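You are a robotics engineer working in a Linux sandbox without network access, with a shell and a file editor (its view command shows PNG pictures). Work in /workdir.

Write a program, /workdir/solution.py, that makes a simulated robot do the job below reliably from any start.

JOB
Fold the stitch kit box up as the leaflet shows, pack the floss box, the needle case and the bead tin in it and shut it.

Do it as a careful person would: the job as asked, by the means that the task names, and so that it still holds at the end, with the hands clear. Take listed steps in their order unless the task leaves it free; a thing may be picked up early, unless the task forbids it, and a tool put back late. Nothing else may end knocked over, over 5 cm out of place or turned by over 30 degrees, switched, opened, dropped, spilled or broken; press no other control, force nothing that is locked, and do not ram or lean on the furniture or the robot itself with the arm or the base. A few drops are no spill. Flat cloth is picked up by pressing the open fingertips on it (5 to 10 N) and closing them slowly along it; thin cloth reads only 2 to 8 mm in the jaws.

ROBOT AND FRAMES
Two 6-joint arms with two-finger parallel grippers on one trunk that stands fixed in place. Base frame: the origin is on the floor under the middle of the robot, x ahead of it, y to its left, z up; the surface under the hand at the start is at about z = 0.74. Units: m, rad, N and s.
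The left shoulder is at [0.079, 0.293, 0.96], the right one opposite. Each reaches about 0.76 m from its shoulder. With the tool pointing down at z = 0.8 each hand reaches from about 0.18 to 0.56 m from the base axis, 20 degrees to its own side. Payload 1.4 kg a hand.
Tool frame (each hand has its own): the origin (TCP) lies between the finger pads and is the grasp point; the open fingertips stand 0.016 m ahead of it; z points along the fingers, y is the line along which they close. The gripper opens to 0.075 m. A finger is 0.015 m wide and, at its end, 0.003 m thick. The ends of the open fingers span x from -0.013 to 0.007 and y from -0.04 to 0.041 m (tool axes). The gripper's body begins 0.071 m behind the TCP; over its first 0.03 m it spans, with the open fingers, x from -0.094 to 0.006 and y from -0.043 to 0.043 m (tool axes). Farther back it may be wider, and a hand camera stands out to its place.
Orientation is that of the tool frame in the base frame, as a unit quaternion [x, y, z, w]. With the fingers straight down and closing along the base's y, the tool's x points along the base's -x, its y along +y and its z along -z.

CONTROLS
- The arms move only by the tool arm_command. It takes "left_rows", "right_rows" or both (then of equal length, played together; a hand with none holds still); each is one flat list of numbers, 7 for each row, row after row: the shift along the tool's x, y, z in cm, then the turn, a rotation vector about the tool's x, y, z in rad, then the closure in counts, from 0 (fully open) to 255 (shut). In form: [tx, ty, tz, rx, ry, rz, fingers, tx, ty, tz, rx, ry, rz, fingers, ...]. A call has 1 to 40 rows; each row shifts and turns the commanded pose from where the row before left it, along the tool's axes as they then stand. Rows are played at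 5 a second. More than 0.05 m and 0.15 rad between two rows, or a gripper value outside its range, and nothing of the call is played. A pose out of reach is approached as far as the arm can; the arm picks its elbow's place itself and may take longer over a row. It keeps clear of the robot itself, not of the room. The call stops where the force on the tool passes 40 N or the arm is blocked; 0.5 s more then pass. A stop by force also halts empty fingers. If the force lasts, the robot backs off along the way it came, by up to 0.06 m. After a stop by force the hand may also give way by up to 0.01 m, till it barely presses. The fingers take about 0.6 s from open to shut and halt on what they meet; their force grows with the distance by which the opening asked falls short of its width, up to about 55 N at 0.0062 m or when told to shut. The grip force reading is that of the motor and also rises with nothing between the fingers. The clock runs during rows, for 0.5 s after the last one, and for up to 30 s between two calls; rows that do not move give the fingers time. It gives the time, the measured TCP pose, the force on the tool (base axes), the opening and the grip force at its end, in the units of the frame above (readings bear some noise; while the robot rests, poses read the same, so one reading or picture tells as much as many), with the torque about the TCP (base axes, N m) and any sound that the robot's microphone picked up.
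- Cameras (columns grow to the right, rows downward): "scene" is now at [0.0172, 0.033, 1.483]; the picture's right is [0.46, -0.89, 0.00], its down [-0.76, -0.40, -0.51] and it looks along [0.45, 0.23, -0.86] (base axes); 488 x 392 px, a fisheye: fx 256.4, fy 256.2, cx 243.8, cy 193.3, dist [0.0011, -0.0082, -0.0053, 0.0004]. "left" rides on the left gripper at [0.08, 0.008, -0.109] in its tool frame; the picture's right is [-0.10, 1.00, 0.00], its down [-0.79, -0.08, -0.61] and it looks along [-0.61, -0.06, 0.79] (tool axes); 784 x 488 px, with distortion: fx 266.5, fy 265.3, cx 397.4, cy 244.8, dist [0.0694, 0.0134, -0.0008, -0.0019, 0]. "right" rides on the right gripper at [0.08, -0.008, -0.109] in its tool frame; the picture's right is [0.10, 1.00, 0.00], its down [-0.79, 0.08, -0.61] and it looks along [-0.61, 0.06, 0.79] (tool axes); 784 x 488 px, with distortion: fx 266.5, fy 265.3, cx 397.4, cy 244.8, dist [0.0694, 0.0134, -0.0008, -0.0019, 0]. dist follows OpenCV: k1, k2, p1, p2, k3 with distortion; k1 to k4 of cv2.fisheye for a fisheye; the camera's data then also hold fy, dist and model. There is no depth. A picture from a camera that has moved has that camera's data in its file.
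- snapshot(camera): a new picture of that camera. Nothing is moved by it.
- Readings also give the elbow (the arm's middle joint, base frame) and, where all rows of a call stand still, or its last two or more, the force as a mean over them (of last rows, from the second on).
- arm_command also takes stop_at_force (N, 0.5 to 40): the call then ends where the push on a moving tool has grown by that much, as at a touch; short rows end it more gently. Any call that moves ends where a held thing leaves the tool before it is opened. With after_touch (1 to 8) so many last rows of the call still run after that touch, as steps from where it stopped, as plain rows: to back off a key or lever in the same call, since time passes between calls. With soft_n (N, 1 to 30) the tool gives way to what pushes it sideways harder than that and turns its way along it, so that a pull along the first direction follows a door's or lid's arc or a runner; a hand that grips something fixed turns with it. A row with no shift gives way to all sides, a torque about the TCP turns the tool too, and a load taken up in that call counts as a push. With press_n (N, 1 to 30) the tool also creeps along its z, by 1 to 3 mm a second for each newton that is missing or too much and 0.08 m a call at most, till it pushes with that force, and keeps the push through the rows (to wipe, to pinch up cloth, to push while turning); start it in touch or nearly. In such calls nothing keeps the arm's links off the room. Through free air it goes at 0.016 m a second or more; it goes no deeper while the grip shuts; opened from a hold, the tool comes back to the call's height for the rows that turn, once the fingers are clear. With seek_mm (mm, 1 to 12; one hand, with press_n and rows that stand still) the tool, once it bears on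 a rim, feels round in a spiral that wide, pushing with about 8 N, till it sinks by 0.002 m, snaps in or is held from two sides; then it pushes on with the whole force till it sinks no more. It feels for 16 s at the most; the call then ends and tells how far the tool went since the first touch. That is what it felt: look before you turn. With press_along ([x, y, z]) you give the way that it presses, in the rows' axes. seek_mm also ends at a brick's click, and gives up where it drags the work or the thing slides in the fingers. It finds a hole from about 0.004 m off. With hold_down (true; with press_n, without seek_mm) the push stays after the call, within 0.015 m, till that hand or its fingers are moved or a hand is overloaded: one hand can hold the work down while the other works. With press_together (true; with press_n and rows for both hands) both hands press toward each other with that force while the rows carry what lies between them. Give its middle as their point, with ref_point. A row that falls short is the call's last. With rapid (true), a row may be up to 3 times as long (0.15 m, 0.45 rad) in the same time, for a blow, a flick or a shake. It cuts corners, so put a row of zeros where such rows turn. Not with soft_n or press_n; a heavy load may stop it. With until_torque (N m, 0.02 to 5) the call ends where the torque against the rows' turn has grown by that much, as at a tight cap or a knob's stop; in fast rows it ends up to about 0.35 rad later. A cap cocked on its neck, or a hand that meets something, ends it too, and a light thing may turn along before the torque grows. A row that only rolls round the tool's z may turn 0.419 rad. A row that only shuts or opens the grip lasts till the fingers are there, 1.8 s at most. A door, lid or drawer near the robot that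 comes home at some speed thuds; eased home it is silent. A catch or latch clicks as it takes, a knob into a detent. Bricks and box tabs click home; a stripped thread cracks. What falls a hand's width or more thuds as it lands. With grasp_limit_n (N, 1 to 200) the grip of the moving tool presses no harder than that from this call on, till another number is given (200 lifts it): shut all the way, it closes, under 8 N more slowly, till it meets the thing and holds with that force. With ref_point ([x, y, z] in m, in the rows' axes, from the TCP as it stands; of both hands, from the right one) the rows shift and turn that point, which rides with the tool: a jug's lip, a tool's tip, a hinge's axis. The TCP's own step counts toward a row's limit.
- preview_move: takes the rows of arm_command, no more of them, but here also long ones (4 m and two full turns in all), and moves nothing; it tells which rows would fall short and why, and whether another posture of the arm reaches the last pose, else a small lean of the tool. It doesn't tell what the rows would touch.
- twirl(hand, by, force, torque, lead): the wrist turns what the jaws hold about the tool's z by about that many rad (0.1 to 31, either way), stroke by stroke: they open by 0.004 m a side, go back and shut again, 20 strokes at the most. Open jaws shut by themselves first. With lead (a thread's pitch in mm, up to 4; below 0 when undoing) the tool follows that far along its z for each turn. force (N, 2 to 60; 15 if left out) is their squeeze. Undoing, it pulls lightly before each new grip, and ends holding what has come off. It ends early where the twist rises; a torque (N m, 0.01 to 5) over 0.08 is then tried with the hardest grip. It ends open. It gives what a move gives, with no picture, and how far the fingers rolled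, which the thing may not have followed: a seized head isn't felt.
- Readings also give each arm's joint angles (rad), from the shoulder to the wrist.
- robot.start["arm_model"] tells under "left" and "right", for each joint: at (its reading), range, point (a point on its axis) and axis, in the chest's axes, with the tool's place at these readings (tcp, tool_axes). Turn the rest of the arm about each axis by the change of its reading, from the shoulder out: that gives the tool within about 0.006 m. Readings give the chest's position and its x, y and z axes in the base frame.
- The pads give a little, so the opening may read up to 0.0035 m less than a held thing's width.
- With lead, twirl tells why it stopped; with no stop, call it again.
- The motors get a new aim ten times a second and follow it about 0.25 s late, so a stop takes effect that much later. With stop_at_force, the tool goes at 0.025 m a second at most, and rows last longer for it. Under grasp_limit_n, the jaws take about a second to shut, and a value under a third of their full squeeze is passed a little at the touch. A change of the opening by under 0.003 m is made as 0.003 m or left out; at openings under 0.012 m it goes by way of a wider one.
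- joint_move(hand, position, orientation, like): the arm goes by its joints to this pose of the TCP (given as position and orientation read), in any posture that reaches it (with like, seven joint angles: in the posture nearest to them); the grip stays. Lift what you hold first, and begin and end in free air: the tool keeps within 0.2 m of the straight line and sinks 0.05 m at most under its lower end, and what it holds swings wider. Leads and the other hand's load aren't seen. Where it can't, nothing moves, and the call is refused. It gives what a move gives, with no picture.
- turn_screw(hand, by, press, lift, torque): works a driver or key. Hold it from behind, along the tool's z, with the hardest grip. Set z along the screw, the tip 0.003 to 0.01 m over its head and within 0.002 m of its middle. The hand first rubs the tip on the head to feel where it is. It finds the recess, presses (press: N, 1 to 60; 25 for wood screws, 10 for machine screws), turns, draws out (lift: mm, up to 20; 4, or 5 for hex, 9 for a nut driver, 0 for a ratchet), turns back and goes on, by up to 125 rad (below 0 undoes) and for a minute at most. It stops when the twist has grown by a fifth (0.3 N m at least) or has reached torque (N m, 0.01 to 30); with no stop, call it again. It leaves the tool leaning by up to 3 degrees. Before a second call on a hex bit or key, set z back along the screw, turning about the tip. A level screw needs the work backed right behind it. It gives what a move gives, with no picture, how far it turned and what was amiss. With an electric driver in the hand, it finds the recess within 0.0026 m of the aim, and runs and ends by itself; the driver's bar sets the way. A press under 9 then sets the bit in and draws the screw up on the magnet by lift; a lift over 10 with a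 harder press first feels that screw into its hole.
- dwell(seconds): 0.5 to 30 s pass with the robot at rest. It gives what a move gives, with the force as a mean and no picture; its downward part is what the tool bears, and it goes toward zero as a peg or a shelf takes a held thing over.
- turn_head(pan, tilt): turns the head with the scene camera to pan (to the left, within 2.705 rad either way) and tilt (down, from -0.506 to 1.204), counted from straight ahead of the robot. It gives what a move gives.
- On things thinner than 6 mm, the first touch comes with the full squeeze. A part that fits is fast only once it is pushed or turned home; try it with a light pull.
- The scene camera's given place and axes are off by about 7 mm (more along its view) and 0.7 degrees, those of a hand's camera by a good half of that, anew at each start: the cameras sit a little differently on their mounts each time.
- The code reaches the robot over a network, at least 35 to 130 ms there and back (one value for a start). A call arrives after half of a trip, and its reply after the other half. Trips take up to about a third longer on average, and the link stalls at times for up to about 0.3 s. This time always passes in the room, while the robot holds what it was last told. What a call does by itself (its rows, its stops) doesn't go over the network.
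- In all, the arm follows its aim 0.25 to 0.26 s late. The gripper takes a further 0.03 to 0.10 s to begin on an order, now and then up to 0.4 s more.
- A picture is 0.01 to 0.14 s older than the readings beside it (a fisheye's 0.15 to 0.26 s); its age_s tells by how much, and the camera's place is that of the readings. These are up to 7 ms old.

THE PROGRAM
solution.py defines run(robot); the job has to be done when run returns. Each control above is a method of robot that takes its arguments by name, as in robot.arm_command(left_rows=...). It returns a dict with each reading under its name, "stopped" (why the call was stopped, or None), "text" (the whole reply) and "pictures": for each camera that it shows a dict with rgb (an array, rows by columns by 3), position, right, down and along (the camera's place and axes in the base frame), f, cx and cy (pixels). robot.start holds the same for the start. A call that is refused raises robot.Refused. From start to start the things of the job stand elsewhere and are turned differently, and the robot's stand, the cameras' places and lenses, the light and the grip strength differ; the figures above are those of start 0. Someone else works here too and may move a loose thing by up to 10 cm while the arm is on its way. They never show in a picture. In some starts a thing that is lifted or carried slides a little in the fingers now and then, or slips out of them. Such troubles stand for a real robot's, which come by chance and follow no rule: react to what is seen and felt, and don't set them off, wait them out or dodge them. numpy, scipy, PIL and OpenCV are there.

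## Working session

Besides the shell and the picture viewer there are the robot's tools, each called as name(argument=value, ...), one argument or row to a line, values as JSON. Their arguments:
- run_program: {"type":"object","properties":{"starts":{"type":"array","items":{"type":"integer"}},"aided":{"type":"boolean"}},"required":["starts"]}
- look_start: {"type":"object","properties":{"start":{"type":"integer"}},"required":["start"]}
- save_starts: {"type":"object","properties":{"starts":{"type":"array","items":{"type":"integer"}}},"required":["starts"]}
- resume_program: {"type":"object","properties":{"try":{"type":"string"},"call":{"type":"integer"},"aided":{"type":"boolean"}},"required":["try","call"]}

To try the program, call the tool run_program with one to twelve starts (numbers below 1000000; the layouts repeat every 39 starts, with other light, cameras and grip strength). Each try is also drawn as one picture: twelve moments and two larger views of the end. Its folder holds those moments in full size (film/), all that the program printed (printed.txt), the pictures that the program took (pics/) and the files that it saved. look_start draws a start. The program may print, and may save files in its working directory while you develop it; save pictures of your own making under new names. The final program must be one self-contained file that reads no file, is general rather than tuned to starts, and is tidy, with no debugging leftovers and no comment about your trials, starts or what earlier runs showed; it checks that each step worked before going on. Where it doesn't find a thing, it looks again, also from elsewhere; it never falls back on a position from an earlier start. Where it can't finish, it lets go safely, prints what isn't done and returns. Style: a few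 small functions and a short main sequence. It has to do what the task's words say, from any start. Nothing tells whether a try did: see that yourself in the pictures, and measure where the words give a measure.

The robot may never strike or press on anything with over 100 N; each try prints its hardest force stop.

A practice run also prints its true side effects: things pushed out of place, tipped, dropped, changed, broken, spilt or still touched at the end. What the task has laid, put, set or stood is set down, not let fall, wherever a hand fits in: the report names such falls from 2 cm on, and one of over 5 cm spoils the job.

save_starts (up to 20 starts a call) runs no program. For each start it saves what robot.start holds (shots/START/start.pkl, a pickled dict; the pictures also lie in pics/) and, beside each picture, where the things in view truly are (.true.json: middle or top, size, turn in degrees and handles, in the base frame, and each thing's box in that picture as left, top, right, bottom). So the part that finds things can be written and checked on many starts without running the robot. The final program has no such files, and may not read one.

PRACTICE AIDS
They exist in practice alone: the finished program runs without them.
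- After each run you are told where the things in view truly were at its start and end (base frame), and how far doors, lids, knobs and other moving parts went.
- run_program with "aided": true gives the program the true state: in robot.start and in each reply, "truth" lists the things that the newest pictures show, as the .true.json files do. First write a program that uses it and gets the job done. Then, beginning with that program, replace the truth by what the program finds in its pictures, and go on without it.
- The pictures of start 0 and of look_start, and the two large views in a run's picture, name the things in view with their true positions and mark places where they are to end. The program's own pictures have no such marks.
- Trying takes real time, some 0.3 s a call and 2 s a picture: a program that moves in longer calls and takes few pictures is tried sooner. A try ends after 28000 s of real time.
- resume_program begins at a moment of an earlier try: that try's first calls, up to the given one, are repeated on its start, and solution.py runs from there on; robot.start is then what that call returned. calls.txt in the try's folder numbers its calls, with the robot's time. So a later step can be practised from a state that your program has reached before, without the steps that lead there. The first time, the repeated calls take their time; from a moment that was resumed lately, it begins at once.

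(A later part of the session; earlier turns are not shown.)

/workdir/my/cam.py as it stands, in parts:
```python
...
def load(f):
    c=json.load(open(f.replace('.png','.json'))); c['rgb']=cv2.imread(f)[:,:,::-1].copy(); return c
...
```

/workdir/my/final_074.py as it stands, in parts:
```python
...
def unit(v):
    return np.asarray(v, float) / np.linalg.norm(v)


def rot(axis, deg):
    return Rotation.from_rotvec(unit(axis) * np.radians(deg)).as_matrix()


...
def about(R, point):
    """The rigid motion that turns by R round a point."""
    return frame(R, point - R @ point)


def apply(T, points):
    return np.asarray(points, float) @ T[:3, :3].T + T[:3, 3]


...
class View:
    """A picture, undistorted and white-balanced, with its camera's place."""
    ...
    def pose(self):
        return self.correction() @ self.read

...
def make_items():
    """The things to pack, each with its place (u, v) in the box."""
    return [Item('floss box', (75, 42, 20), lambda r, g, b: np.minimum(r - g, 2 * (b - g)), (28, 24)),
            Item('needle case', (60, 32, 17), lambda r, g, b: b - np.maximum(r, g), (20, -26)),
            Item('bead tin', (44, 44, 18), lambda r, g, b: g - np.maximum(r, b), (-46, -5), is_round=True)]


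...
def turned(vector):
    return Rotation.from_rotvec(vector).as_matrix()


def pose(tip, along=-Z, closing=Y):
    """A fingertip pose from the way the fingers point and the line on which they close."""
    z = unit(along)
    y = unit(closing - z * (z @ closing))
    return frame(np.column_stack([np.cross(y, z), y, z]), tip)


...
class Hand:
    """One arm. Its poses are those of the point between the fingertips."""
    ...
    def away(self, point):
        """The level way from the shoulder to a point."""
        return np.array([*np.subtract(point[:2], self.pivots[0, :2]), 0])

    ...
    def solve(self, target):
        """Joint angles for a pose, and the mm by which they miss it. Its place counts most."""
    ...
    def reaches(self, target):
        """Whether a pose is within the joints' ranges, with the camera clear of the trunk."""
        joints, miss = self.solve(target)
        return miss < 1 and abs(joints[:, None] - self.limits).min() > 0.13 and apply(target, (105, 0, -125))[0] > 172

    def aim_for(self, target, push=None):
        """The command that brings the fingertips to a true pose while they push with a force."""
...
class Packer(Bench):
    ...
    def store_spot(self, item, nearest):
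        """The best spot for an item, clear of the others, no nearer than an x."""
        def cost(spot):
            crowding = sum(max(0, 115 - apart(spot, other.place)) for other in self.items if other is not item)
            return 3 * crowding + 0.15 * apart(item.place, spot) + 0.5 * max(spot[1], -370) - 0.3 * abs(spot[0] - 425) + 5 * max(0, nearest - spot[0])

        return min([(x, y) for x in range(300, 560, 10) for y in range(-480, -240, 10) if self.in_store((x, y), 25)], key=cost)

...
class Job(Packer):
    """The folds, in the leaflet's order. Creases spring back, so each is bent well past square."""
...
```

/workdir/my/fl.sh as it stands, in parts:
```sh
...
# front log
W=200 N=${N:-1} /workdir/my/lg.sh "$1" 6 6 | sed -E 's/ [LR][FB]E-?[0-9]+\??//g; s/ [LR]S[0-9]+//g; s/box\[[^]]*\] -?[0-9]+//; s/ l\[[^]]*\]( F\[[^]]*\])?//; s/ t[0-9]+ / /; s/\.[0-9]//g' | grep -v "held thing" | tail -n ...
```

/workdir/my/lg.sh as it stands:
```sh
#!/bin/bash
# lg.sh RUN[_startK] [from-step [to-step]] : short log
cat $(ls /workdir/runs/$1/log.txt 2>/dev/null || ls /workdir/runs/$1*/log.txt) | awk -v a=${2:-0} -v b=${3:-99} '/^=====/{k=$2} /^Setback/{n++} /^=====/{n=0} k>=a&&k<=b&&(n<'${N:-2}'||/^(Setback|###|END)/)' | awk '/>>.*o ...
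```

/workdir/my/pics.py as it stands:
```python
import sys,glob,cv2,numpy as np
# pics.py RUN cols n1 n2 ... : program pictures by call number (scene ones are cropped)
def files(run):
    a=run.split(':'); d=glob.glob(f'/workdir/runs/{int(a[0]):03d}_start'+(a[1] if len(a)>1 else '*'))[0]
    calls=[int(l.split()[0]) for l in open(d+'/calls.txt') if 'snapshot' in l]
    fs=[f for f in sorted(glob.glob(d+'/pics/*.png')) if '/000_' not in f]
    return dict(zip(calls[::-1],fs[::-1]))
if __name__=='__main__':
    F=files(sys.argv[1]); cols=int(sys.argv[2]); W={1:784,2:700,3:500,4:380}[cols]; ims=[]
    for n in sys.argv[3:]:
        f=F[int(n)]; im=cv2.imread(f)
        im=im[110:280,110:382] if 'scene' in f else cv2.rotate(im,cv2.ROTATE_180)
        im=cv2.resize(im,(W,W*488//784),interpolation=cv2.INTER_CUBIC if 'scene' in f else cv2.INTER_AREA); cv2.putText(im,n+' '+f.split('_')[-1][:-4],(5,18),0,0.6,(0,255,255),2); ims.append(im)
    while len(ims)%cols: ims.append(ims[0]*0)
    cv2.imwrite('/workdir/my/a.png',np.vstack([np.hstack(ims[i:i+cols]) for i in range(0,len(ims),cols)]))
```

View /workdir/runs/075_start1042/film.png

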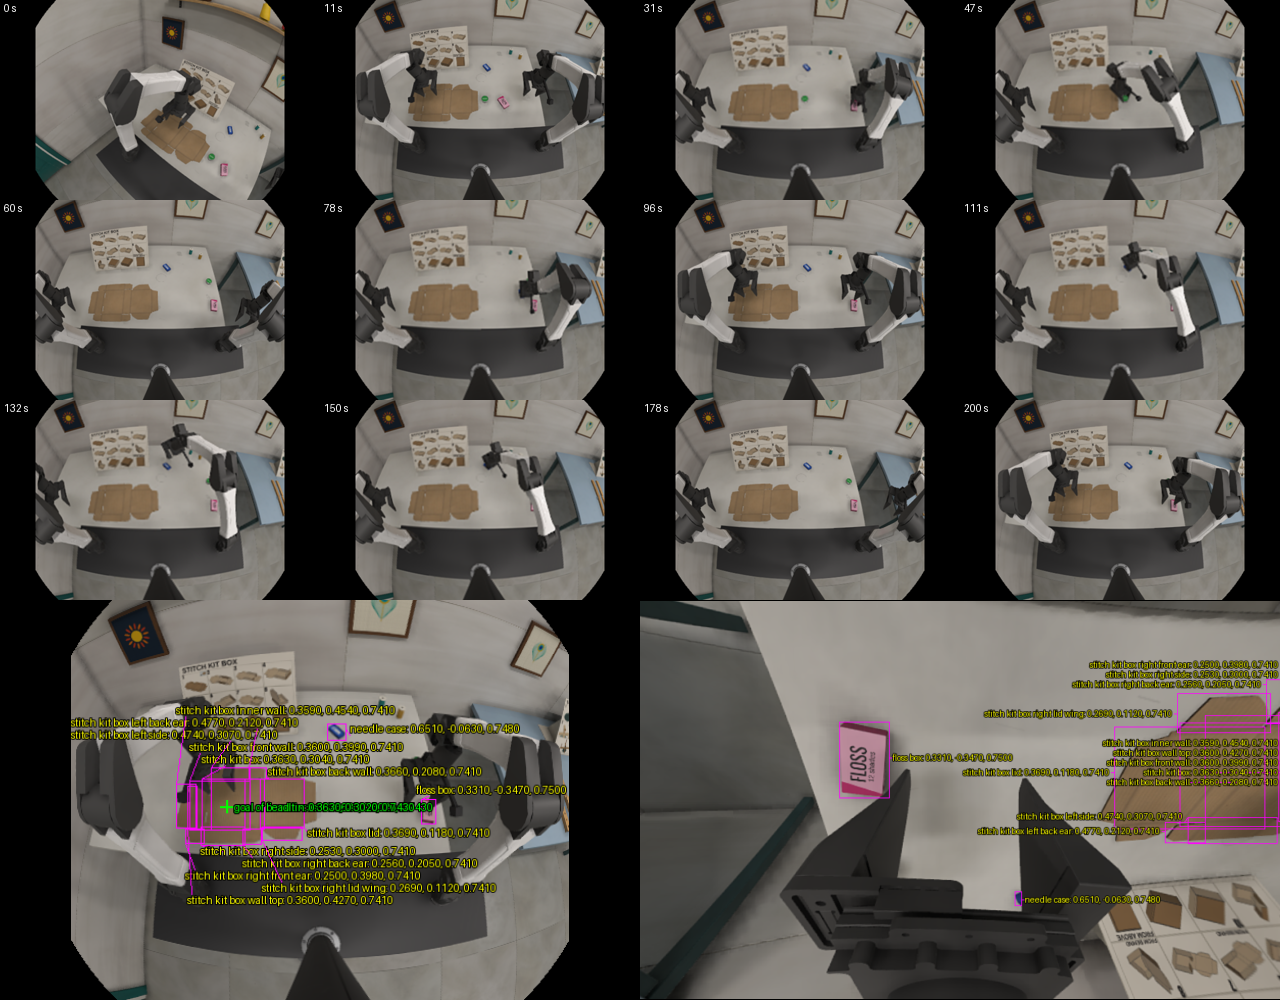

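```bash
cd /workdir; ls runs/075_start1042/film; python3 - <<'E'
import cv2,glob,pickle,numpy as np
im=cv2.imread(glob.glob('runs/075_start1042/film/05*')[0]); print(im.shape)
h,w=im.shape[:2]; cv2.imwrite('my/a.png',cv2.resize(im[int(h*.25):int(h*.75),int(w*.5):int(w*.98)],None,fx=3,fy=3,interpolation=cv2.INTER_CUBIC))
exec(open('my/final_074.py').read())
np.set_printoptions(precision=2,suppress=True,linewidth=200)
d=pickle.load(open('runs/075_start1042/s0.pkl','rb'))
h=Hand.__new__(Hand); h.__dict__.update(d['hands'][1]); print(h.limits, h.offsets)
j=Job.__new__(Job); j.__dict__.update(d['job']); j.right=h; j.items=make_items()
for i,p in zip(j.items,[(337,-349,-8),(637,-51,34),(520,-346,0)]): i.place=np.array(p,float)
for lean in (-24,-34,-41):
    spot=j.store_spot(j.items[1],320-3*lean); closing=np.cross(Z,unit(h.away(spot)))
    for z in (35,5):
        T=pose((*spot,z),rot(closing,lean)@-Z,closing); A=h.aim_for(T); q,m=h.solve(A)
        P=[];Tt=np.eye(4)
        for pivot,axis,angle in zip(h.pivots,h.axes,q-h.rest):
            P.append(apply(Tt,pivot)); Tt=Tt@about(turned(axis*angle),pivot)
        print(lean,spot,z,q,round(m,1),h.reaches(T),'cam',apply(T,(80,0,-125)),'wrist',P[3],P[4],P[5])
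E
```

```text
00_0s.png
01_11s.png
02_31s.png
03_47s.png
04_60s.png
05_78s.png
06_96s.png
07_111s.png
08_132s.png
09_150s.png
10_178s.png
11_200s.png
(400, 640, 3)
[[-2.58  3.02]
 [-1.54  2.06]
 [ 0.03  3.05]
 [-1.54  1.54]
 [ 0.03  3.11]
 [-2.06  2.06]] [-17.69  -2.18   4.52  -5.    -0.59  -1.91]
-24 (430, -280) 35 [0.06 0.48 2.09 0.24 1.58 0.04] 0.0 True cam [ 306.25 -286.69  116.65] wrist [ 384.02 -281.58  281.56] [ 445.33 -278.1   224.37] [ 419.59 -279.9   178.23]
-24 (430, -280) 5 [0.06 0.56 2.11 0.13 1.58 0.04] 0.0 True cam [ 306.25 -286.69   86.65] wrist [ 384.02 -281.58  251.56] [ 445.34 -278.1   194.37] [ 419.59 -279.9   148.22]
-34 (430, -280) 35 [ 0.06  0.4   2.3  -0.07  1.58  0.04] 0.0 True cam [ 293.98 -287.35   93.89] wrist [ 341.45 -283.92  266.67] [ 411.75 -279.91  221.01] [ 394.4  -281.26  171.09]
-34 (430, -280) 5 [ 0.06  0.51  2.32 -0.19  1.58  0.04] 0.0 True cam [ 293.98 -287.35   63.89] wrist [ 341.45 -283.92  236.67] [ 411.75 -279.91  191.02] [ 394.4  -281.26  141.09]
-41 (440, -280) 35 [ 0.06  0.41  2.39 -0.28  1.58  0.04] 0.0 True cam [ 297.81 -287.48   76.85] wrist [ 323.51 -285.27  251.95] [ 398.84 -281.07  215.21] [ 387.69 -282.07  163.53]
-41 (440, -280) 5 [ 0.06  0.53  2.4  -0.41  1.58  0.04] 0.0 True cam [ 297.81 -287.48   46.85] wrist [ 323.49 -285.27  221.94] [ 398.83 -281.07  185.21] [ 387.68 -282.07  133.53]
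```

View /workdir/my/a.png

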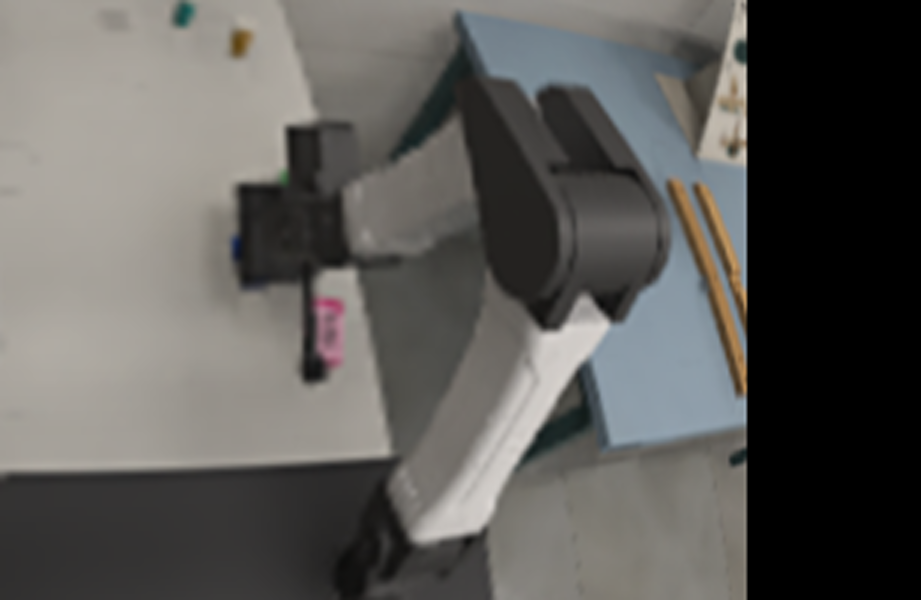

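```bash
cd /workdir; cat > solution.py <<'E'
def run(robot):
    print('\n'.join(l for l in robot.start['text'].split('\n') if not l.startswith(('truth','left','chest'))))
    robot.snapshot(camera='right'); robot.snapshot(camera='scene')
E
```

```text
(no output)
```

resume_program(
  try="075_start1042",
  call=39,
  aided=true,
)

```text
start 1042: the program ran to its end; ended at 79 s after 2 calls; force stops 1, the hardest at 40 N; side effects: hw needles is still touched; picture: runs/076_start1042/film.png
truly, at the start (base frame, m): stitch kit box middle [0.363, 0.304, 0.741], turned -178.0 degrees; floss box middle [0.354, -0.146, 0.75], turned -149.0 degrees; stitch kit box inside top [0.363, 0.302, 0.743], turned -178.0 degrees; needle case middle [0.633, -0.051, 0.748], turned 33.0 degrees; bead tin middle [0.376, -0.031, 0.749], turned -89.0 degrees; stitch kit box back wall middle [0.366, 0.208, 0.741], turned to -0.0 degrees (shut 90.0, open 0.0); stitch kit box right back ear middle [0.256, 0.205, 0.741], turned to 0.0 degrees (shut 90.0, open 0.0); stitch kit box right side middle [0.253, 0.3, 0.741], turned to 0.0 degrees (shut 90.0, open 0.0); stitch kit box right lid wing middle [0.269, 0.112, 0.741], turned to 0.0 degrees (shut 90.0, open 0.0); stitch kit box lid middle [0.369, 0.118, 0.741], turned to 0.0 degrees (shut 90.0, open 0.0); stitch kit box front wall middle [0.36, 0.399, 0.741], turned to -0.0 degrees (shut 90.0, open 0.0); stitch kit box right front ear middle [0.25, 0.398, 0.741], turned to -0.0 degrees (shut 90.0, open 0.0); stitch kit box left back ear middle [0.477, 0.212, 0.741], turned to 0.0 degrees (shut 90.0, open 0.0); stitch kit box left side middle [0.474, 0.307, 0.741], turned to 0.0 degrees (shut 90.0,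 open 0.0); stitch kit box wall top middle [0.36, 0.427, 0.741], turned to -0.0 degrees (shut 90.0, open 0.0); stitch kit box left lid wing middle [0.469, 0.118, 0.741], turned to 0.0 degrees (shut 90.0, open 0.0)
truly, at the end (base frame, m): stitch kit box middle [0.363, 0.304, 0.741], turned -178.0 degrees; floss box middle [0.331, -0.347, 0.75], turned 171.0 degrees; stitch kit box inside top [0.363, 0.302, 0.743], turned -178.0 degrees; needle case middle [0.418, -0.276, 0.749], turned 5.0 degrees; bead tin middle [0.516, -0.346, 0.749], turned -135.0 degrees; stitch kit box right front ear middle [0.25, 0.398, 0.741], turned to -0.0 degrees (shut 90.0, open 0.0); stitch kit box inner wall middle [0.359, 0.454, 0.741], turned to 0.0 degrees (shut 90.0, open 0.0); stitch kit box wall top middle [0.36, 0.427, 0.741], turned to -0.0 degrees (shut 90.0, open 0.0); stitch kit box right side middle [0.253, 0.3, 0.741], turned to 0.0 degrees (shut 90.0, open 0.0); stitch kit box front wall middle [0.36, 0.399, 0.741], turned to -0.0 degrees (shut 90.0, open 0.0); stitch kit box lid flap middle [0.372, 0.032, 0.741], turned to 0.0 degrees (shut 90.0, open 0.0); stitch kit box right back ear middle [0.256, 0.205, 0.741], turned to 0.0 degrees (shut 90.0, open 0.0); cotton reel middle [0.746, -0.32, 0.768], turned -90.0 degrees; stitch kit box left front ear middle [0.471, 0.405, 0.741], turned to -0.0 degrees (shut 90.0, open 0.0); stitch kit box back wall middle [0.366, 0.208, 0.741], turned to -0.0 degrees (shut 90.0, open 0.0); stitch kit box left side middle [0.474, 0.307, 0.741], turned to 0.0 degrees (shut 90.0, open 0.0)
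truly, parts that move: stitch kit box back wall turns from 90 (shut) to 0 (open) degrees: -0 at the start, -0 to -0 on the way, -0 at the end; stitch kit box right back ear turns from 90 (shut) to 0 (open) degrees: 0 at the start, 0 to 0 on the way, 0 at the end; stitch kit box right side turns from 90 (shut) to 0 (open) degrees: 0 at the start, 0 to 0 on the way, 0 at the end; stitch kit box right lid wing turns from 90 (shut) to 0 (open) degrees: 0 at the start, 0 to 0 on the way, 0 at the end; stitch kit box lid turns from 90 (shut) to 0 (open) degrees: 0 at the start, 0 to 0 on the way, 0 at the end; stitch kit box front wall turns from 90 (shut) to 0 (open) degrees: -0 at the start, -0 to -0 on the way, -0 at the end; stitch kit box right front ear turns from 90 (shut) to 0 (open) degrees: -0 at the start, -0 to -0 on the way, -0 at the end; stitch kit box left back ear turns from 90 (shut) to 0 (open) degrees: 0 at the start, 0 to 0 on the way, 0 at the end
time_s: 78.3
right_position: [0.4003, -0.2787, 0.7479]
right_orientation: [-0.011, 0.974, 0.012, 0.226]
right_ft_force: [-0.4, 0.8, -1.3]
right_wrist_torque: [0.02, -0.07, -0.02]
right_grip_width: 0.0313
right_gripper_force: 16.7
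right_joint angles: [0.056, 0.468, 0.0, 2.346, -0.129, 1.567, 0.035]
right_elbow: [0.199, -0.2921, 1.196]
right joints allow a turn about the tool's z of: [2.094, -2.094]
head pan, tilt: [0.002, 1.098]
stops so far: 1, the hardest at 40 N
stopped in row 6 (right hand): the force on the tool passed its limit at 40 N (the readings are from after the stop); the commanded pose is now the measured one
```

```bash
cd /workdir; cat > solution.py <<'E'
import numpy as np
from scipy.spatial.transform import Rotation
def run(robot):
    r=robot.start
    def say(r): print(r['time_s'],r['right_position'],r['right_ft_force'],r['right_wrist_torque'],r['right_joint angles'],r['stopped'] if 'stopped' in r else '')
    say(r)
    R=Rotation.from_quat(r['right_orientation']).as_matrix()
    for k in range(9):
        r=robot.arm_command(right_rows=[*map(float,R.T@[0,0,-0.5]),0,0,0,255]); say(r)
    robot.snapshot(camera='right')
E
```

```text
(no output)
```

resume_program(
  try="075_start1042",
  call=38,
  aided=true,
)

```text
start 1042: the program ran to its end; ended at 84 s after 10 calls; force stops 0; side effects: hw needles is still touched; picture: runs/077_start1042/film.png
truly, at the start (base frame, m): stitch kit box middle [0.363, 0.304, 0.741], turned -178.0 degrees; floss box middle [0.354, -0.146, 0.75], turned -149.0 degrees; stitch kit box inside top [0.363, 0.302, 0.743], turned -178.0 degrees; needle case middle [0.633, -0.051, 0.748], turned 33.0 degrees; bead tin middle [0.376, -0.031, 0.749], turned -89.0 degrees; stitch kit box back wall middle [0.366, 0.208, 0.741], turned to -0.0 degrees (shut 90.0, open 0.0); stitch kit box right back ear middle [0.256, 0.205, 0.741], turned to 0.0 degrees (shut 90.0, open 0.0); stitch kit box right side middle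 [0.253, 0.3, 0.741], turned to 0.0 degrees (shut 90.0, open 0.0); stitch kit box right lid wing middle [0.269, 0.112, 0.741], turned to 0.0 degrees (shut 90.0, open 0.0); stitch kit box lid middle [0.369, 0.118, 0.741], turned to 0.0 degrees (shut 90.0, open 0.0); stitch kit box front wall middle [0.36, 0.399, 0.741], turned to -0.0 degrees (shut 90.0, open 0.0); stitch kit box right front ear middle [0.25, 0.398, 0.741], turned to -0.0 degrees (shut 90.0, open 0.0); stitch kit box left back ear middle [0.477, 0.212, 0.741], turned to 0.0 degrees (shut 90.0, open 0.0); stitch kit box left side middle [0.474, 0.307, 0.741], turned to 0.0 degrees (shut 90.0, open 0.0); stitch kit box wall top middle [0.36, 0.427, 0.741], turned to -0.0 degrees (shut 90.0, open 0.0); stitch kit box left lid wing middle [0.469, 0.118, 0.741], turned to 0.0 degrees (shut 90.0, open 0.0)
truly, at the end (base frame, m): stitch kit box middle [0.363, 0.304, 0.741], turned -178.0 degrees; floss box middle [0.331, -0.347, 0.75], turned 171.0 degrees; stitch kit box inside top [0.363, 0.302, 0.743], turned -178.0 degrees; needle case middle [0.442, -0.276, 0.749], turned 4.0 degrees; bead tin middle [0.516, -0.346, 0.749], turned -135.0 degrees; stitch kit box right front ear middle [0.25, 0.398, 0.741], turned to -0.0 degrees (shut 90.0, open 0.0); stitch kit box inner wall middle [0.359, 0.454, 0.741], turned to 0.0 degrees (shut 90.0, open 0.0); stitch kit box wall top middle [0.36, 0.427, 0.741], turned to -0.0 degrees (shut 90.0, open 0.0); stitch kit box right side middle [0.253, 0.3, 0.741], turned to 0.0 degrees (shut 90.0, open 0.0); stitch kit box front wall middle [0.36, 0.399, 0.741], turned to -0.0 degrees (shut 90.0, open 0.0); stitch kit box lid flap middle [0.372, 0.032, 0.741],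 turned to 0.0 degrees (shut 90.0, open 0.0); cotton reel middle [0.746, -0.32, 0.768], turned -90.0 degrees; stitch kit box right back ear middle [0.256, 0.205, 0.741], turned to 0.0 degrees (shut 90.0, open 0.0); stitch kit box left front ear middle [0.471, 0.405, 0.741], turned to -0.0 degrees (shut 90.0, open 0.0); cotton reel middle [0.796, -0.25, 0.768], turned -90.0 degrees; stitch kit box back wall middle [0.366, 0.208, 0.741], turned to -0.0 degrees (shut 90.0, open 0.0)
truly, parts that move: stitch kit box back wall turns from 90 (shut) to 0 (open) degrees: -0 at the start, -0 to -0 on the way, -0 at the end; stitch kit box right back ear turns from 90 (shut) to 0 (open) degrees: 0 at the start, 0 to 0 on the way, 0 at the end; stitch kit box right side turns from 90 (shut) to 0 (open) degrees: 0 at the start, 0 to 0 on the way, 0 at the end; stitch kit box right lid wing turns from 90 (shut) to 0 (open) degrees: 0 at the start, 0 to 0 on the way, 0 at the end; stitch kit box lid turns from 90 (shut) to 0 (open) degrees: 0 at the start, 0 to 0 on the way, 0 at the end; stitch kit box front wall turns from 90 (shut) to 0 (open) degrees: -0 at the start, -0 to -0 on the way, -0 at the end; stitch kit box right front ear turns from 90 (shut) to 0 (open) degrees: -0 at the start, -0 to -0 on the way, -0 at the end; stitch kit box left back ear turns from 90 (shut) to 0 (open) degrees: 0 at the start, 0 to 0 on the way, 0 at the end
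76.7 [0.427, -0.2757, 0.7762] [1.6, 1.2, -1.0] [0.06, -0.15, 0.03] [0.058, 0.41, 0.0, 2.297, -0.101, 1.562, 0.035] None
77.5 [0.406, -0.2789, 0.7633] [-4.7, 0.1, 0.6] [0.06, 0.04, -0.03] [0.052, 0.419, 0.0, 2.335, -0.089, 1.566, 0.033] None
78.3 [0.4099, -0.2793, 0.7621] [-2.5, -0.9, 0.5] [0.06, 0.11, 0.04] [0.054, 0.431, 0.0, 2.325, -0.098, 1.567, 0.033] None
79.0 [0.4166, -0.2794, 0.7594] [-1.2, 0.1, 0.7] [0.03, 0.08, 0.02] [0.054, 0.452, 0.0, 2.311, -0.119, 1.571, 0.035] None
79.8 [0.4172, -0.2793, 0.7545] [-1.7, 0.6, 1.8] [0.03, 0.05, -0.01] [0.054, 0.471, 0.0, 2.311, -0.136, 1.571, 0.033] None
80.6 [0.4191, -0.279, 0.7505] [-0.9, 0.1, 0.8] [0.02, 0.08, 0.02] [0.054, 0.489, 0.0, 2.311, -0.161, 1.571, 0.033] None
81.4 [0.4195, -0.279, 0.7486] [-0.6, -0.6, 2.8] [0.05, 0.12, 0.04] [0.054, 0.497, 0.0, 2.311, -0.169, 1.571, 0.035] None
82.2 [0.4217, -0.2792, 0.747] [1.6, 0.1, 4.2] [-0.01, 0.1, 0.01] [0.052, 0.504, 0.0, 2.316, -0.194, 1.571, 0.033] None
83.0 [0.4231, -0.2784, 0.7462] [-7.0, -0.7, 14.5] [-0.1, 0.1, -0.03] [0.056, 0.508, 0.0, 2.316, -0.206, 1.573, 0.035] None
83.8 [0.4247, -0.2784, 0.746] [-4.1, -0.7, 11.7] [-0.02, -0.1, 0.02] [0.056, 0.511, 0.0, 2.318, -0.216, 1.574, 0.035] None
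```

```bash
cd /workdir; python3 - <<'E'
import sys; sys.path.insert(0,'my')
from pics import files
for s,a,b in (('1018',305,345),('1019',340,380),('1043',10,60)):
    F=files('74:'+s); L=[l.split() for l in open(f'runs/074_start{s}/calls.txt')]
    print(s,' '.join(f"{l[0]}:{l[1]}{l[3][0]}"+(F[int(l[0])].split('_')[-1][:2] if int(l[0]) in F else '') for l in L[a:b]))
E
N=9 W=200 my/lg.sh 075_start1015 15 15
```

```text
1018 306:653.2a 307:653.2ssc 308:656.0a 309:658.2d 310:658.2sri 311:663.9a 312:665.0a 313:667.9a 314:670.1a 315:672.4a 316:674.8a 317:677.2a 318:677.3ssc 319:680.0a 320:680.0ssc 321:682.8a 322:685.0d 323:685.0sri 324:689.7a 325:690.9a 326:694.8a 327:696.9d 328:697.0sri 329:697.9a 330:700.1a 331:702.7a 332:704.9d 333:705.0sri 334:706.6a 335:708.8d 336:708.8sri 337:712.6a 338:715.6a 339:715.7ssc 340:717.9d 341:718.0sri 342:722.3a 343:725.5a 344:728.7a 345:729.5a
1019 341:757.9a 342:758.0ssc 343:760.5a 344:762.6d 345:762.7sri 346:768.0a 347:769.3a 348:771.0a 349:772.6a 350:774.7a 351:776.9a 352:779.4a 353:779.5ssc 354:782.0a 355:782.0ssc 356:784.5a 357:786.6d 358:786.7sri 359:792.1a 360:793.3a 361:797.0a 362:799.2d 363:799.3sri 364:800.3a 365:802.5a 366:805.2a 367:807.4d 368:807.5sri 369:809.1a 370:811.3d 371:811.4sri 372:815.8a 373:819.1a 374:819.2ssc 375:821.5d 376:821.6sri 377:826.0a 378:829.2a 379:832.5a 380:833.4a
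1043 11:14.2a 12:14.3ssc 13:17.3a 14:19.5d 15:19.6sri 16:24.5a 17:25.7a 18:27.6a 19:29.9a 20:32.6a 21:35.4a 22:35.5ssc 23:39.3a 24:41.5d 25:41.6sri 26:46.7a 27:48.0a 28:50.7a 29:53.2a 30:55.5a 31:57.8a 32:60.5a 33:60.6ssc 34:63.1a 35:63.2ssc 36:66.3a 37:68.6d 38:68.8sri 39:73.7a 40:74.9a 41:77.9a 42:79.7a 43:82.4a 44:84.5a 45:84.6ssc 46:87.2a 47:90.5a 48:92.7d 49:92.8sle 50:95.9a 51:97.6a 52:97.7ssc 53:100.5a 54:102.7d 55:102.8sle 56:107.5a 57:109.0a 58:109.1ssc 59:111.8a 60:114.0d
===== 15 pack the bead tin
328 found f[424 9.2 8.2] n[425.9 -37.8 8 ] b[334.9 -475.6 58.9] | fuv[26 22 13]0 nuv[23 -26 11]0 b[333 -478 9]-18
331 hover [328.6 -478.6 119.2] lean 0 | fuv[26 22 13]0 nuv[23 -26 11]0 b[333 -478 9]-18
332 grasped t733 r[330.9 -475.9 2.7] F[-1 1 1] | fuv[26 22 13]0 nuv[23 -26 11]0 b[397 -514 9]-19
Setback (pack the bead tin): the bead tin is not in the fingers
336 look n384 [399.6 -13.1 8.5] share 0.80 | box[398 -12 1] 8 WT84.8 BW29 FL76 LBE99 LLW91 RLW94
338 found f[424 9.2 8.2] n[425.9 -37.8 8 ] b[398.3 -511.3 58.7] | fuv[26 22 13]0 nuv[23 -26 11]0 b[397 -514 9]-19
341 hover [392.1 -515.3 56.9] lean 0 | fuv[26 22 13]0 nuv[23 -26 11]0 b[397 -514 9]-19
342 grasped t754 r[393.9 -511 1.3] F[0 0 0] w43 | fuv[26 22 13]0 nuv[23 -26 11]0 b[401 -509 10]-20
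346 look n136 [399 -13.4 8.7] r[8 -17 -5 -6 1 2] | box[398 -12 1] 8 WT84.8 BW29 FL76? LBE99 LLW91 RLW94
346 held [359.2 -23.8 59.7] [356.2 -24.8 62.2] | fuv[26 22 13]0 nuv[23 -26 11]0 buv[-42 -6 67]13
 note lag [-2.6 -1.2]
348 down t767 r[-46.8 -7.9 5.8] F[-2 -2 -5] w43 | fuv[26 22 13]0 nuv[23 -26 11]0 buv[-47 -8 12]13
351 look n157 [399.2 -14.1 8.7] r[7 -17 -5 -6 2 2] | box[398 -12 1] 8 WT84.8 BW29 FL76? LBE99 LLW91 RLW94
351 packed [354.9 -27.2 59.7] | fuv[26 22 13]0 nuv[23 -26 11]0 buv[-47 -8 12]13
##### 15 call 351 t772 True box[398 -12 1] 8 WT84.8 BW29 FL76? LBE99 LLW91 RLW94
```

```bash
cd /workdir; grep -B1 "not seen where" runs/075_start1035/log.txt runs/075_start1016/log.txt | grep look | sed -E 's/ +/ /g; s/runs.075_start//' | cut -c1-210; cat my/fit.py; python3 my/fit.py 75:1035 3 181 183 184 221 223 224 247 249 250
```

```text
1035/log.txt-184 look n436 [398. 88.3 4.4] FW1 WT-0 l[ 2 -2 1 0 0 -1] m0.88 r[ 1 -5 -4 -1 -1 3] m0.18 | box[398. 91. 1.] 4 t0 FW15.7 WT33.2 IW2.3 LS88 LFE86 LBE-16 RS89 RFE84 RBE-19
1035/log.txt-224 look n562 [387.4 69.9 1.2] FW22 WT88 l[ 1 -1 -2 0 0 -2] m0.82 r[ 3 -6 -7 -1 -1 3] m0.02 | box[387. 72. 1.] 1 t0 FW26.1 WT76.5 IW1.9 LS87 LFE86 LBE-16 RS87 RFE84 RBE-19
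1035/log.txt-250 look n508 [387.6 70.1 1.3] FW46 WT88 l[ 2 -1 -4 1 0 -2] m0.78 r[ 2 -6 -7 -1 -1 3] m0.02 | box[387. 72. 1.] 1 t0 FW48.0 WT72.4 IW1.8 LS86 LFE86 LBE-15 RS86 RFE84 RBE-19
1016/log.txt-182 look n314 [393.7 77.6 3.3] FW90 WT90 l[ 2 2 -4 1 0 -1] m0.94 r[ 1 -5 -1 1 4 -2] m0.03 | box[391. 79. 1.] 4 t0 FW34.2 WT19.8 IW1.7 LS86 LFE82 LBE-20 RS88 RFE86 RBE-19
1016/log.txt-208 look n307 [393.3 77.2 3.1] FW90 WT90 l[ 3 3 -4 1 0 -1] m0.95 r[ 1 -5 0 1 4 -2] m0.03 | box[391. 79. 1.] 4 t0 FW40.8 WT19.7 IW1.6 LS84 LFE82 LBE-20 RS87 RFE86 RBE-19
import sys,glob,cv2,numpy as np
a=sys.argv[1].split(':'); d=glob.glob(f'/workdir/runs/{int(a[0]):03d}_start'+(a[1] if len(a)>1 else '*'))[0]; cols=int(sys.argv[2]); W={1:784,2:640,3:500,4:380}[cols]
ims=[cv2.putText(cv2.resize(cv2.imread(f'{d}/fit{int(n):03d}.jpg'),(W,W*488//784),interpolation=cv2.INTER_AREA),n,(5,18),0,0.6,(0,255,255),2) for n in sys.argv[3:]]
while len(ims)%cols: ims.append(ims[0]*0)
cv2.imwrite('/workdir/my/a.png',np.vstack([np.hstack(ims[i:i+cols]) for i in range(0,len(ims),cols)]))[ WARN:0@0.021] global loadsave.cpp:275 findDecoder imread_('/workdir/runs/075_start1035/fit181.jpg'): can't open/read file: check file path/integrity
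Traceback (most recent call last):
  File "/workdir/my/fit.py", line 3, in <module>
    ims=[cv2.putText(cv2.resize(cv2.imread(f'{d}/fit{int(n):03d}.jpg'),(W,W*488//784),interpolation=cv2.INTER_AREA),n,(5,18),0,0.6,(0,255,255),2) for n in sys.argv[3:]]
                     ~~~~~~~~~~^^^^^^^^^^^^^^^^^^^^^^^^^^^^^^^^^^^^^^^^^^^^^^^^^^^^^^^^^^^^^^^^^^^^^^^^^^^^^^^^^^^^
cv2.error: OpenCV(4.12.0) /io/opencv/modules/imgproc/src/resize.cpp:4208: error: (-215:Assertion failed) !ssize.empty() in function 'resize'
```

View /workdir/my/a.png

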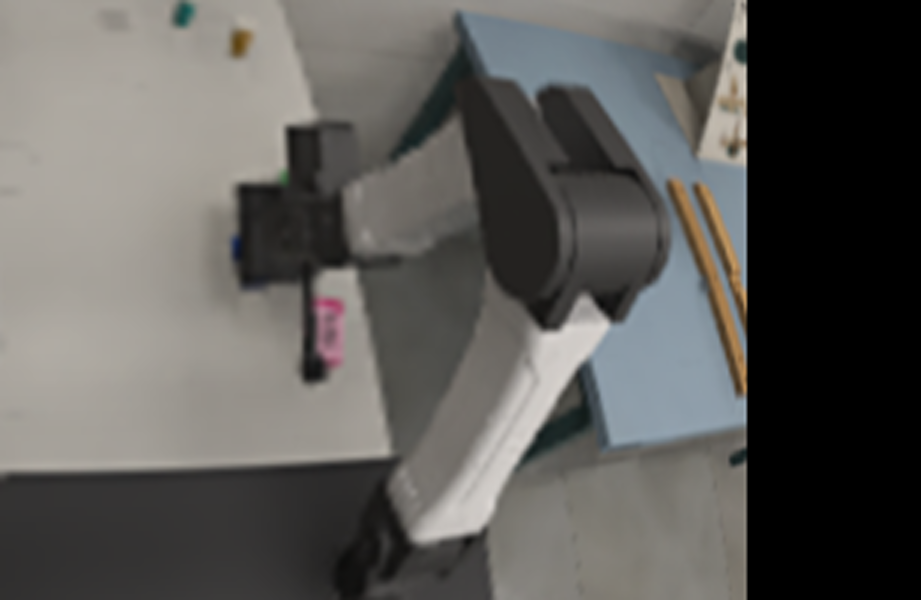

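```bash
cd /workdir; cat > my/wb.py <<'E'
import sys,json,glob,cv2,numpy as np
sys.path.insert(0,'/workdir/my')
from pics import files
exec(open('/workdir/my/final_074.py').read())
np.set_printoptions(precision=2,suppress=True,linewidth=200)
def load(f):
    d=json.load(open(f[:-4]+'.json')); d['rgb']=cv2.imread(f)[:,:,::-1]; return d
W=View.white
def white(self,rgb):
    self.w=W(self,rgb); return self.w
View.white=white
if __name__=='__main__':
  for run in sys.argv[1:]:
    F=files(run)
    for cam in('left','right','scene'):
        o=[]
        for k in sorted(F):
            if cam in F[k]:
                w=View(load(F[k])).w; o.append(f'{k}:{w[1]:.0f}/{100*w[0]/w[1]:.0f}/{100*w[2]/w[1]:.0f}')
        print(run,cam,' '.join(o[:40] if cam!='scene' else o[:8]))
E
python3 my/wb.py 75:1035 75:1016; python3 my/fit.py 75:1035 3 182 183 184
```

```text
75:1035 left 6:165/93/101 9:144/93/101 45:162/93/101 51:180/93/101 57:162/93/101 64:156/93/101 90:158/93/101 99:152/93/101 122:160/93/101 126:145/93/101 132:152/93/100 135:145/94/101 149:153/93/101 164:147/93/101 183:98/110/79 191:158/93/101 196:161/93/101 202:165/93/101 206:154/93/101 223:99/110/79 231:158/93/101 236:172/94/101 249:97/110/79 257:153/93/101 262:158/93/101 279:161/93/101
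75:1035 right 7:159/94/100 10:148/94/100 15:152/94/100 25:145/94/100 35:152/94/100 68:150/94/100 91:143/94/100 95:154/94/100 121:153/94/100 139:144/94/100 145:151/94/100 153:164/94/100 159:157/94/100 168:153/94/100 184:153/94/100 192:148/94/100 224:157/94/100 232:149/94/100 250:157/94/100 258:141/94/100 280:163/94/100 283:144/94/100
75:1035 scene 3:153/94/99 8:150/94/98 12:151/94/99 22:151/94/99 32:151/94/99 42:151/94/98 48:148/94/99 54:149/94/99
75:1016 left 6:197/95/103 9:191/95/103 43:186/95/103 49:184/95/103 55:181/95/103 62:184/95/103 88:181/95/103 97:178/95/103 120:187/95/103 124:176/95/103 130:175/96/102 133:180/96/102 147:160/96/103 162:185/95/103 181:115/113/80 189:185/95/103 194:189/95/103 207:116/113/80 215:186/95/103 220:195/95/103 235:190/95/103 248:186/95/103 254:174/96/102 262:174/95/103 268:184/95/103 279:190/95/103 287:173/95/103 289:166/95/103 296:183/95/103 303:204/95/103 309:161/95/103 316:174/96/102 322:183/95/103 329:187/95/103
75:1016 right 7:222/97/105 10:227/97/105 15:212/97/105 25:211/97/105 32:207/97/105 66:203/97/105 89:194/97/105 93:231/97/105 119:208/97/105 137:206/97/105 143:201/97/105 151:202/97/105 157:199/97/105 166:201/97/105 182:206/97/105 190:206/97/105 208:207/97/105 216:219/97/105 236:219/97/105 239:213/97/105 244:211/97/105 258:215/97/105 273:222/97/105 290:217/97/105 337:197/97/105 342:231/97/105 347:220/97/105 352:205/97/105 357:239/97/105 362:212/97/105 367:205/97/105 372:225/97/105 377:224/97/105 380:216/97/105 385:211/97/105 407:195/97/105
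75:1016 scene 3:177/89/109 8:176/89/108 12:177/89/108 22:177/89/108 29:177/89/108 39:177/89/108 46:174/89/108 52:172/89/109
```

View /workdir/my/a.png

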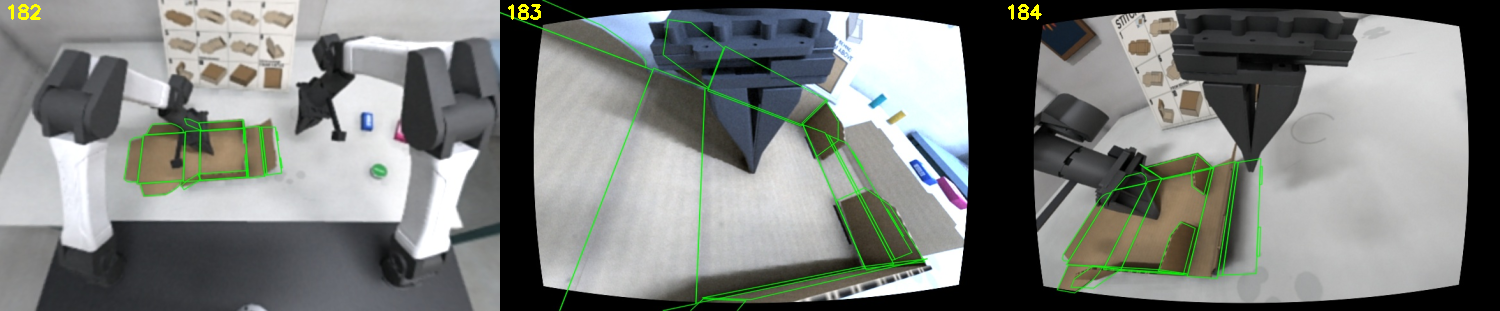

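```bash
cd /workdir; for d in runs/072* runs/073* runs/075*; do echo "$(basename $d | sed 's/_start/:/') $(W=200 N=9 my/lg.sh $(basename $d) 6 6 | grep -E ' (gap24|gap14|hook) |click|Setback' | sed -E 's/ [LR][FB]E-?[0-9]+\??//g; s/ [LR]S[0-9]+//g; s/box\[[^]]*\] -?[0-9]+//; s/ l\[[^]]*\]( F\[[^]]*\])?//; s/ t[0-9]+ / /; s/\.[0-9]//g; s/^ *[0-9]+ (gap..|hook) //; s/F\[[^]]*\]//; s/ w[0-9]+//; s/r\[ ?-?[0-9]+ /[/; s/ *\| *//; s/FW89 //; s/.*heard.*/CLICK/; s/Setback.*/SB/; s/ +/ /g; s/WT//; s/ IW/\//' | tr '\n' ' ' | cut -c1-150)"; done
```

```text
072:11 [-60 2]FW88 95/64 [-66 5 ]69/108 [-85 12]70/109 CLICK [-83 0]81/99 [-80 2]81/99 
072:12 [-58 2]FW88 96/63 [-65 6]69/108 [-83 13]70/109 CLICK [-82 0]80/99 [-79 2]80/99 
072:14 [-61 4]FW88 94/65 [-66 4]72/99 [-87 14]70/109 CLICK [-85 3 ]81/99 [-82 4]81/99 
072:15 [-59 -0]FW88 95/63 [-67 6]70/105 [-83 14]70/109 [-82 -3 ]79/100 [-79 -1]79/100 SB CLICK [-60 9]79/99 [-67 6]79/99 [-85 13]80/100 [-83 2]80/99 [-80 4]8
072:16 [-60 4]FW88 94/65 [-66 5]70/106 [-86 14]70/109 [-84 2]79/100 [-81 4]79/100 SB [-62 6]79/99 [-66 6]79/99 CLICK [-85 14 ]80/100 [-84 3]81/99 [-81 5]81/9
072:17 [-57 5]FW88 78/82 [-64 5]69/107 [-81 15]71/108 CLICK [-79 1]81/99 [-76 2]81/99 
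072:18 [-63 1]FW88 95/63 [-70 5]69/106 [-87 13]70/109 CLICK [-86 -0]80/100 [-83 1]80/100 
072:19 [-60 5]FW88 96/62 [-67 6]70/106 [-88 13]70/109 CLICK [-86 5]81/99 [-82 6]81/99 
072:20 [-59 1]FW88 95/63 [-65 6]70/106 [-84 12 ]71/108 CLICK [-83 0]80/99 [-80 1]80/99 
072:6 [-57 4]FW88 95/64 [-62 4]70/105 [-82 15]70/109 [-80 2]80/100 [-77 4]80/100 SB [-58 7]80/98 [-63 7 ]80/98 CLICK [-82 15]80/99 [-79 4]81/99 [-76 6]81/99
072:8 [-57 5]FW88 95/64 [-66 5]69/108 [-83 10]70/109 [-81 2]77/102 [-79 4]77/102 SB [-58 6]78/100 [-64 6 ]78/100 CLICK [-83 12]80/99 [-80 3]80/99 [-78 5]80/
072:9 [-58 4 ]FW88 94/65 [-65 5]69/107 [-84 11]70/109 CLICK [-82 1]80/100 [-79 3]80/100 
073:127 [-61 2]FW88 95/64 [-66 3]72/100 [-86 8]70/109 [-85 1]79/100 [-81 3 ]79/100 CLICK 
073:139 [-61 1]FW88 95/64 [-68 5]70/106 [-87 15]70/109 [-85 -0]78/101 [-82 1]79/101 CLICK 
073:141 [-65 1]FW88 93/66 [-71 1]69/105 [-91 12]70/109 CLICK [-90 0]80/99 [-86 1]80/99 
073:143 [-64 -0]FW88 93/67 [-70 6 ]70/106 [-89 15 ]70/109 CLICK [-86 -2]81/98 [-83 -0]81/98 
073:147 [-59 4]96/62 [-66 6]69/108 [-85 11]70/109 CLICK [-83 4]80/99 [-80 5]80/99 
073:148 [-56 2]FW88 95/63 [-62 3]70/103 [-81 13]FW90 70/109 [-79 -0]79/100 [-76 1]79/100 CLICK 
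073:149 [-57 4]FW88 96/62 [-63 5]70/104 [-83 13]70/109 [-82 4]79/100 [-78 5]79/100 CLICK 
073:150 [-55 2]FW88 96/62 [-60 3]72/99 [-82 13]FW90 70/109 CLICK [-80 2 ]81/99 [-76 3]81/99 
073:151 [-59 5]FW88 96/62 [-67 5]69/107 [-87 13]70/109 CLICK [-84 3]80/100 [-81 4]80/100 
073:153 [-59 3]FW88 95/64 [-65 10 ]69/108 [-85 12 ]70/109 CLICK [-83 2]81/99 [-80 3]81/99 
073:154 [-57 2]FW88 96/63 [-64 5]70/106 [-84 14]70/109 CLICK [-82 1]81/98 [-78 3]81/98 
073:155 [-62 4]FW88 82/81 [-66 5]69/107 [-88 11]FW90 70/109 CLICK [-85 2]80/99 [-82 4]80/99 
075:1015 [-60 1]FW88 95/64 [-66 2]70/104 [-85 10]70/109 [-83 -1 ]79/100 [-80 1 ]79/100 CLICK 
075:1016 SB SB [-57 2]FW88 94/65 [-63 3]71/101 [-81 16]FW90 70/109 [-79 0 ]79/101 [-77 2]79/101 CLICK 
075:1018 [-59 5 ]FW88 96/62 [-64 5]72/99 [-86 10]FW90 70/109 CLICK [-84 4]80/100 [-81 5]80/100 
075:1019 [-59 2]FW88 94/64 [-66 3]70/105 [-85 13]70/109 CLICK [-83 0]80/99 [-79 2]80/99 
075:1035 SB SB SB [-58 4 ]FW88 91/70 [-64 4]70/103 [-80 14]70/104 [-78 1]70/105 [-75 3]70/105 SB 
075:1042 
075:1043 [-60 3]FW88 95/63 [-65 3]72/99 [-84 14 ]70/109 [-84 3]79/101 [-80 4 ]79/101 CLICK 
```

```bash
cd /workdir; grep -E "^(26[3-9]|27[0-9]|28[0-9]) " runs/075_start1035/log.txt | sed -E 's/ +/ /g' | cut -c1-200; grep -E " hook " runs/075_start1018/log.txt | sed -E 's/ +/ /g' | cut -c1-200; python3 my/pics.py 75:1035 2 279 280 283 258
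```

```text
264 roll t517 r[ -1.6 -71.2 49.5] F[3 2 1] w58 | box[387. 72. 1.] 1 t0 FW60.7 WT83.5 IW2.3 LS86 LFE86 LBE-15 RS85 RFE85 RBE-19
265 roll t520 r[ -2. -56.9 37.6] F[-3 2 -7] w44 | box[387. 72. 1.] 1 t0 FW75.6 WT81.4 IW32.3 LS91 LFE96 LBE-15 RS91 RFE96 RBE-19
267 roll t524 r[ -4.2 -56. 1.6] F[-1 -1 -9] w32 | box[387. 67. 1.] 2 t0 FW88.4 WT93.0 IW58.9 LS89 LFE90 LBE-15 RS91 RFE90 RBE-19
268 gap24 t528 r[ -4.4 -58.6 4. ] F[ 0 -1 0] w24 | box[387. 67. 1.] 2 t0 FW88.7 WT91.0 IW70.4 LS90 LFE90 LBE-15 RS90 RFE90 RBE-19
270 gap14 t532 r[ -4.6 -64.4 4.4] F[2 2 1] w14 | box[387. 68. 1.] 2 t0 FW89.4 WT70.6 IW103.8 LS89 LFE90 LBE-15 RS90 RFE90 RBE-19
271 hook t539 r[ -1.5 -80.1 14.3] F[ -2 -14 3] w28 l[-5.7 45.1 -6.1] F[ -1 7 -20] | box[387. 67. 1.] 2 t0 FW89.5 WT70.3 IW104.6 LS89 LFE90 LBE-15 RS90 RFE90 RBE-19
272 hook t542 r[ -2.7 -78.7 1.5] F[ -2 -13 -11] w27 l[-5.3 44.8 -6.3] F[ 0 6 -23] | box[387. 67. 1.] 2 t0 FW89.5 WT70.1 IW105.2 LS89 LFE90 LBE-15 RS90 RFE90 RBE-19
273 hook t546 r[ -2.2 -75.6 3.6] F[-2 -5 -5] w27 l[-4.7 43.8 -5.9] F[ 1 2 -24] | box[387. 67. 1.] 2 t0 FW89.5 WT70.0 IW105.3 LS89 LFE90 LBE-15 RS90 RFE90 RBE-19
283 look n101 [385.7 68.9 1.8] r[ 5 -4 -2 -2 -1 3] m0.00 | box[387. 67. 1.] 2 t0 FW89.4 WT70.4 IW104.9 LS89 LFE90? LBE-15 RS90 RFE90? RBE-19
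284 seated t568 r[ -3.5 -65.1 47.9] F[ 1 1 -21] w31 | box[387. 67. 2.] 2 t0 FW89.3 WT71.3 IW103.6 LS89 LFE90? LBE-15 RS90 RFE90? RBE-19
176 hook t351 r[ 4.7 -86.1 10.3] F[ 2 -13 5] w29 l[ 4. 32.9 2. ] F[ 0 7 -21] | box[397. 58. 1.] 1 t0 FW90.0 WT70.5 IW109.6 LS90 LFE90 LBE-26 RS90 RFE90 RBE-35
177 hook t354 r[ 3.6 -84.8 4.5] F[ -1 -12 -13] w29 l[ 3.8 32.6 1.7] F[ 0 6 -21] | box[397. 58. 1.] 1 t0 FW89.6 WT80.5 IW100.0 LS90 LFE90 LBE-26 RS90 RFE90 RBE-35
178 hook t358 r[ 4. -81.6 5.8] F[ 0 -4 -5] w28 l[ 4.7 31.7 2.1] F[ 0 3 -23] | box[397. 58. 1.] 1 t0 FW89.6 WT80.5 IW100.0 LS90 LFE90 LBE-26 RS90 RFE90 RBE-35
```

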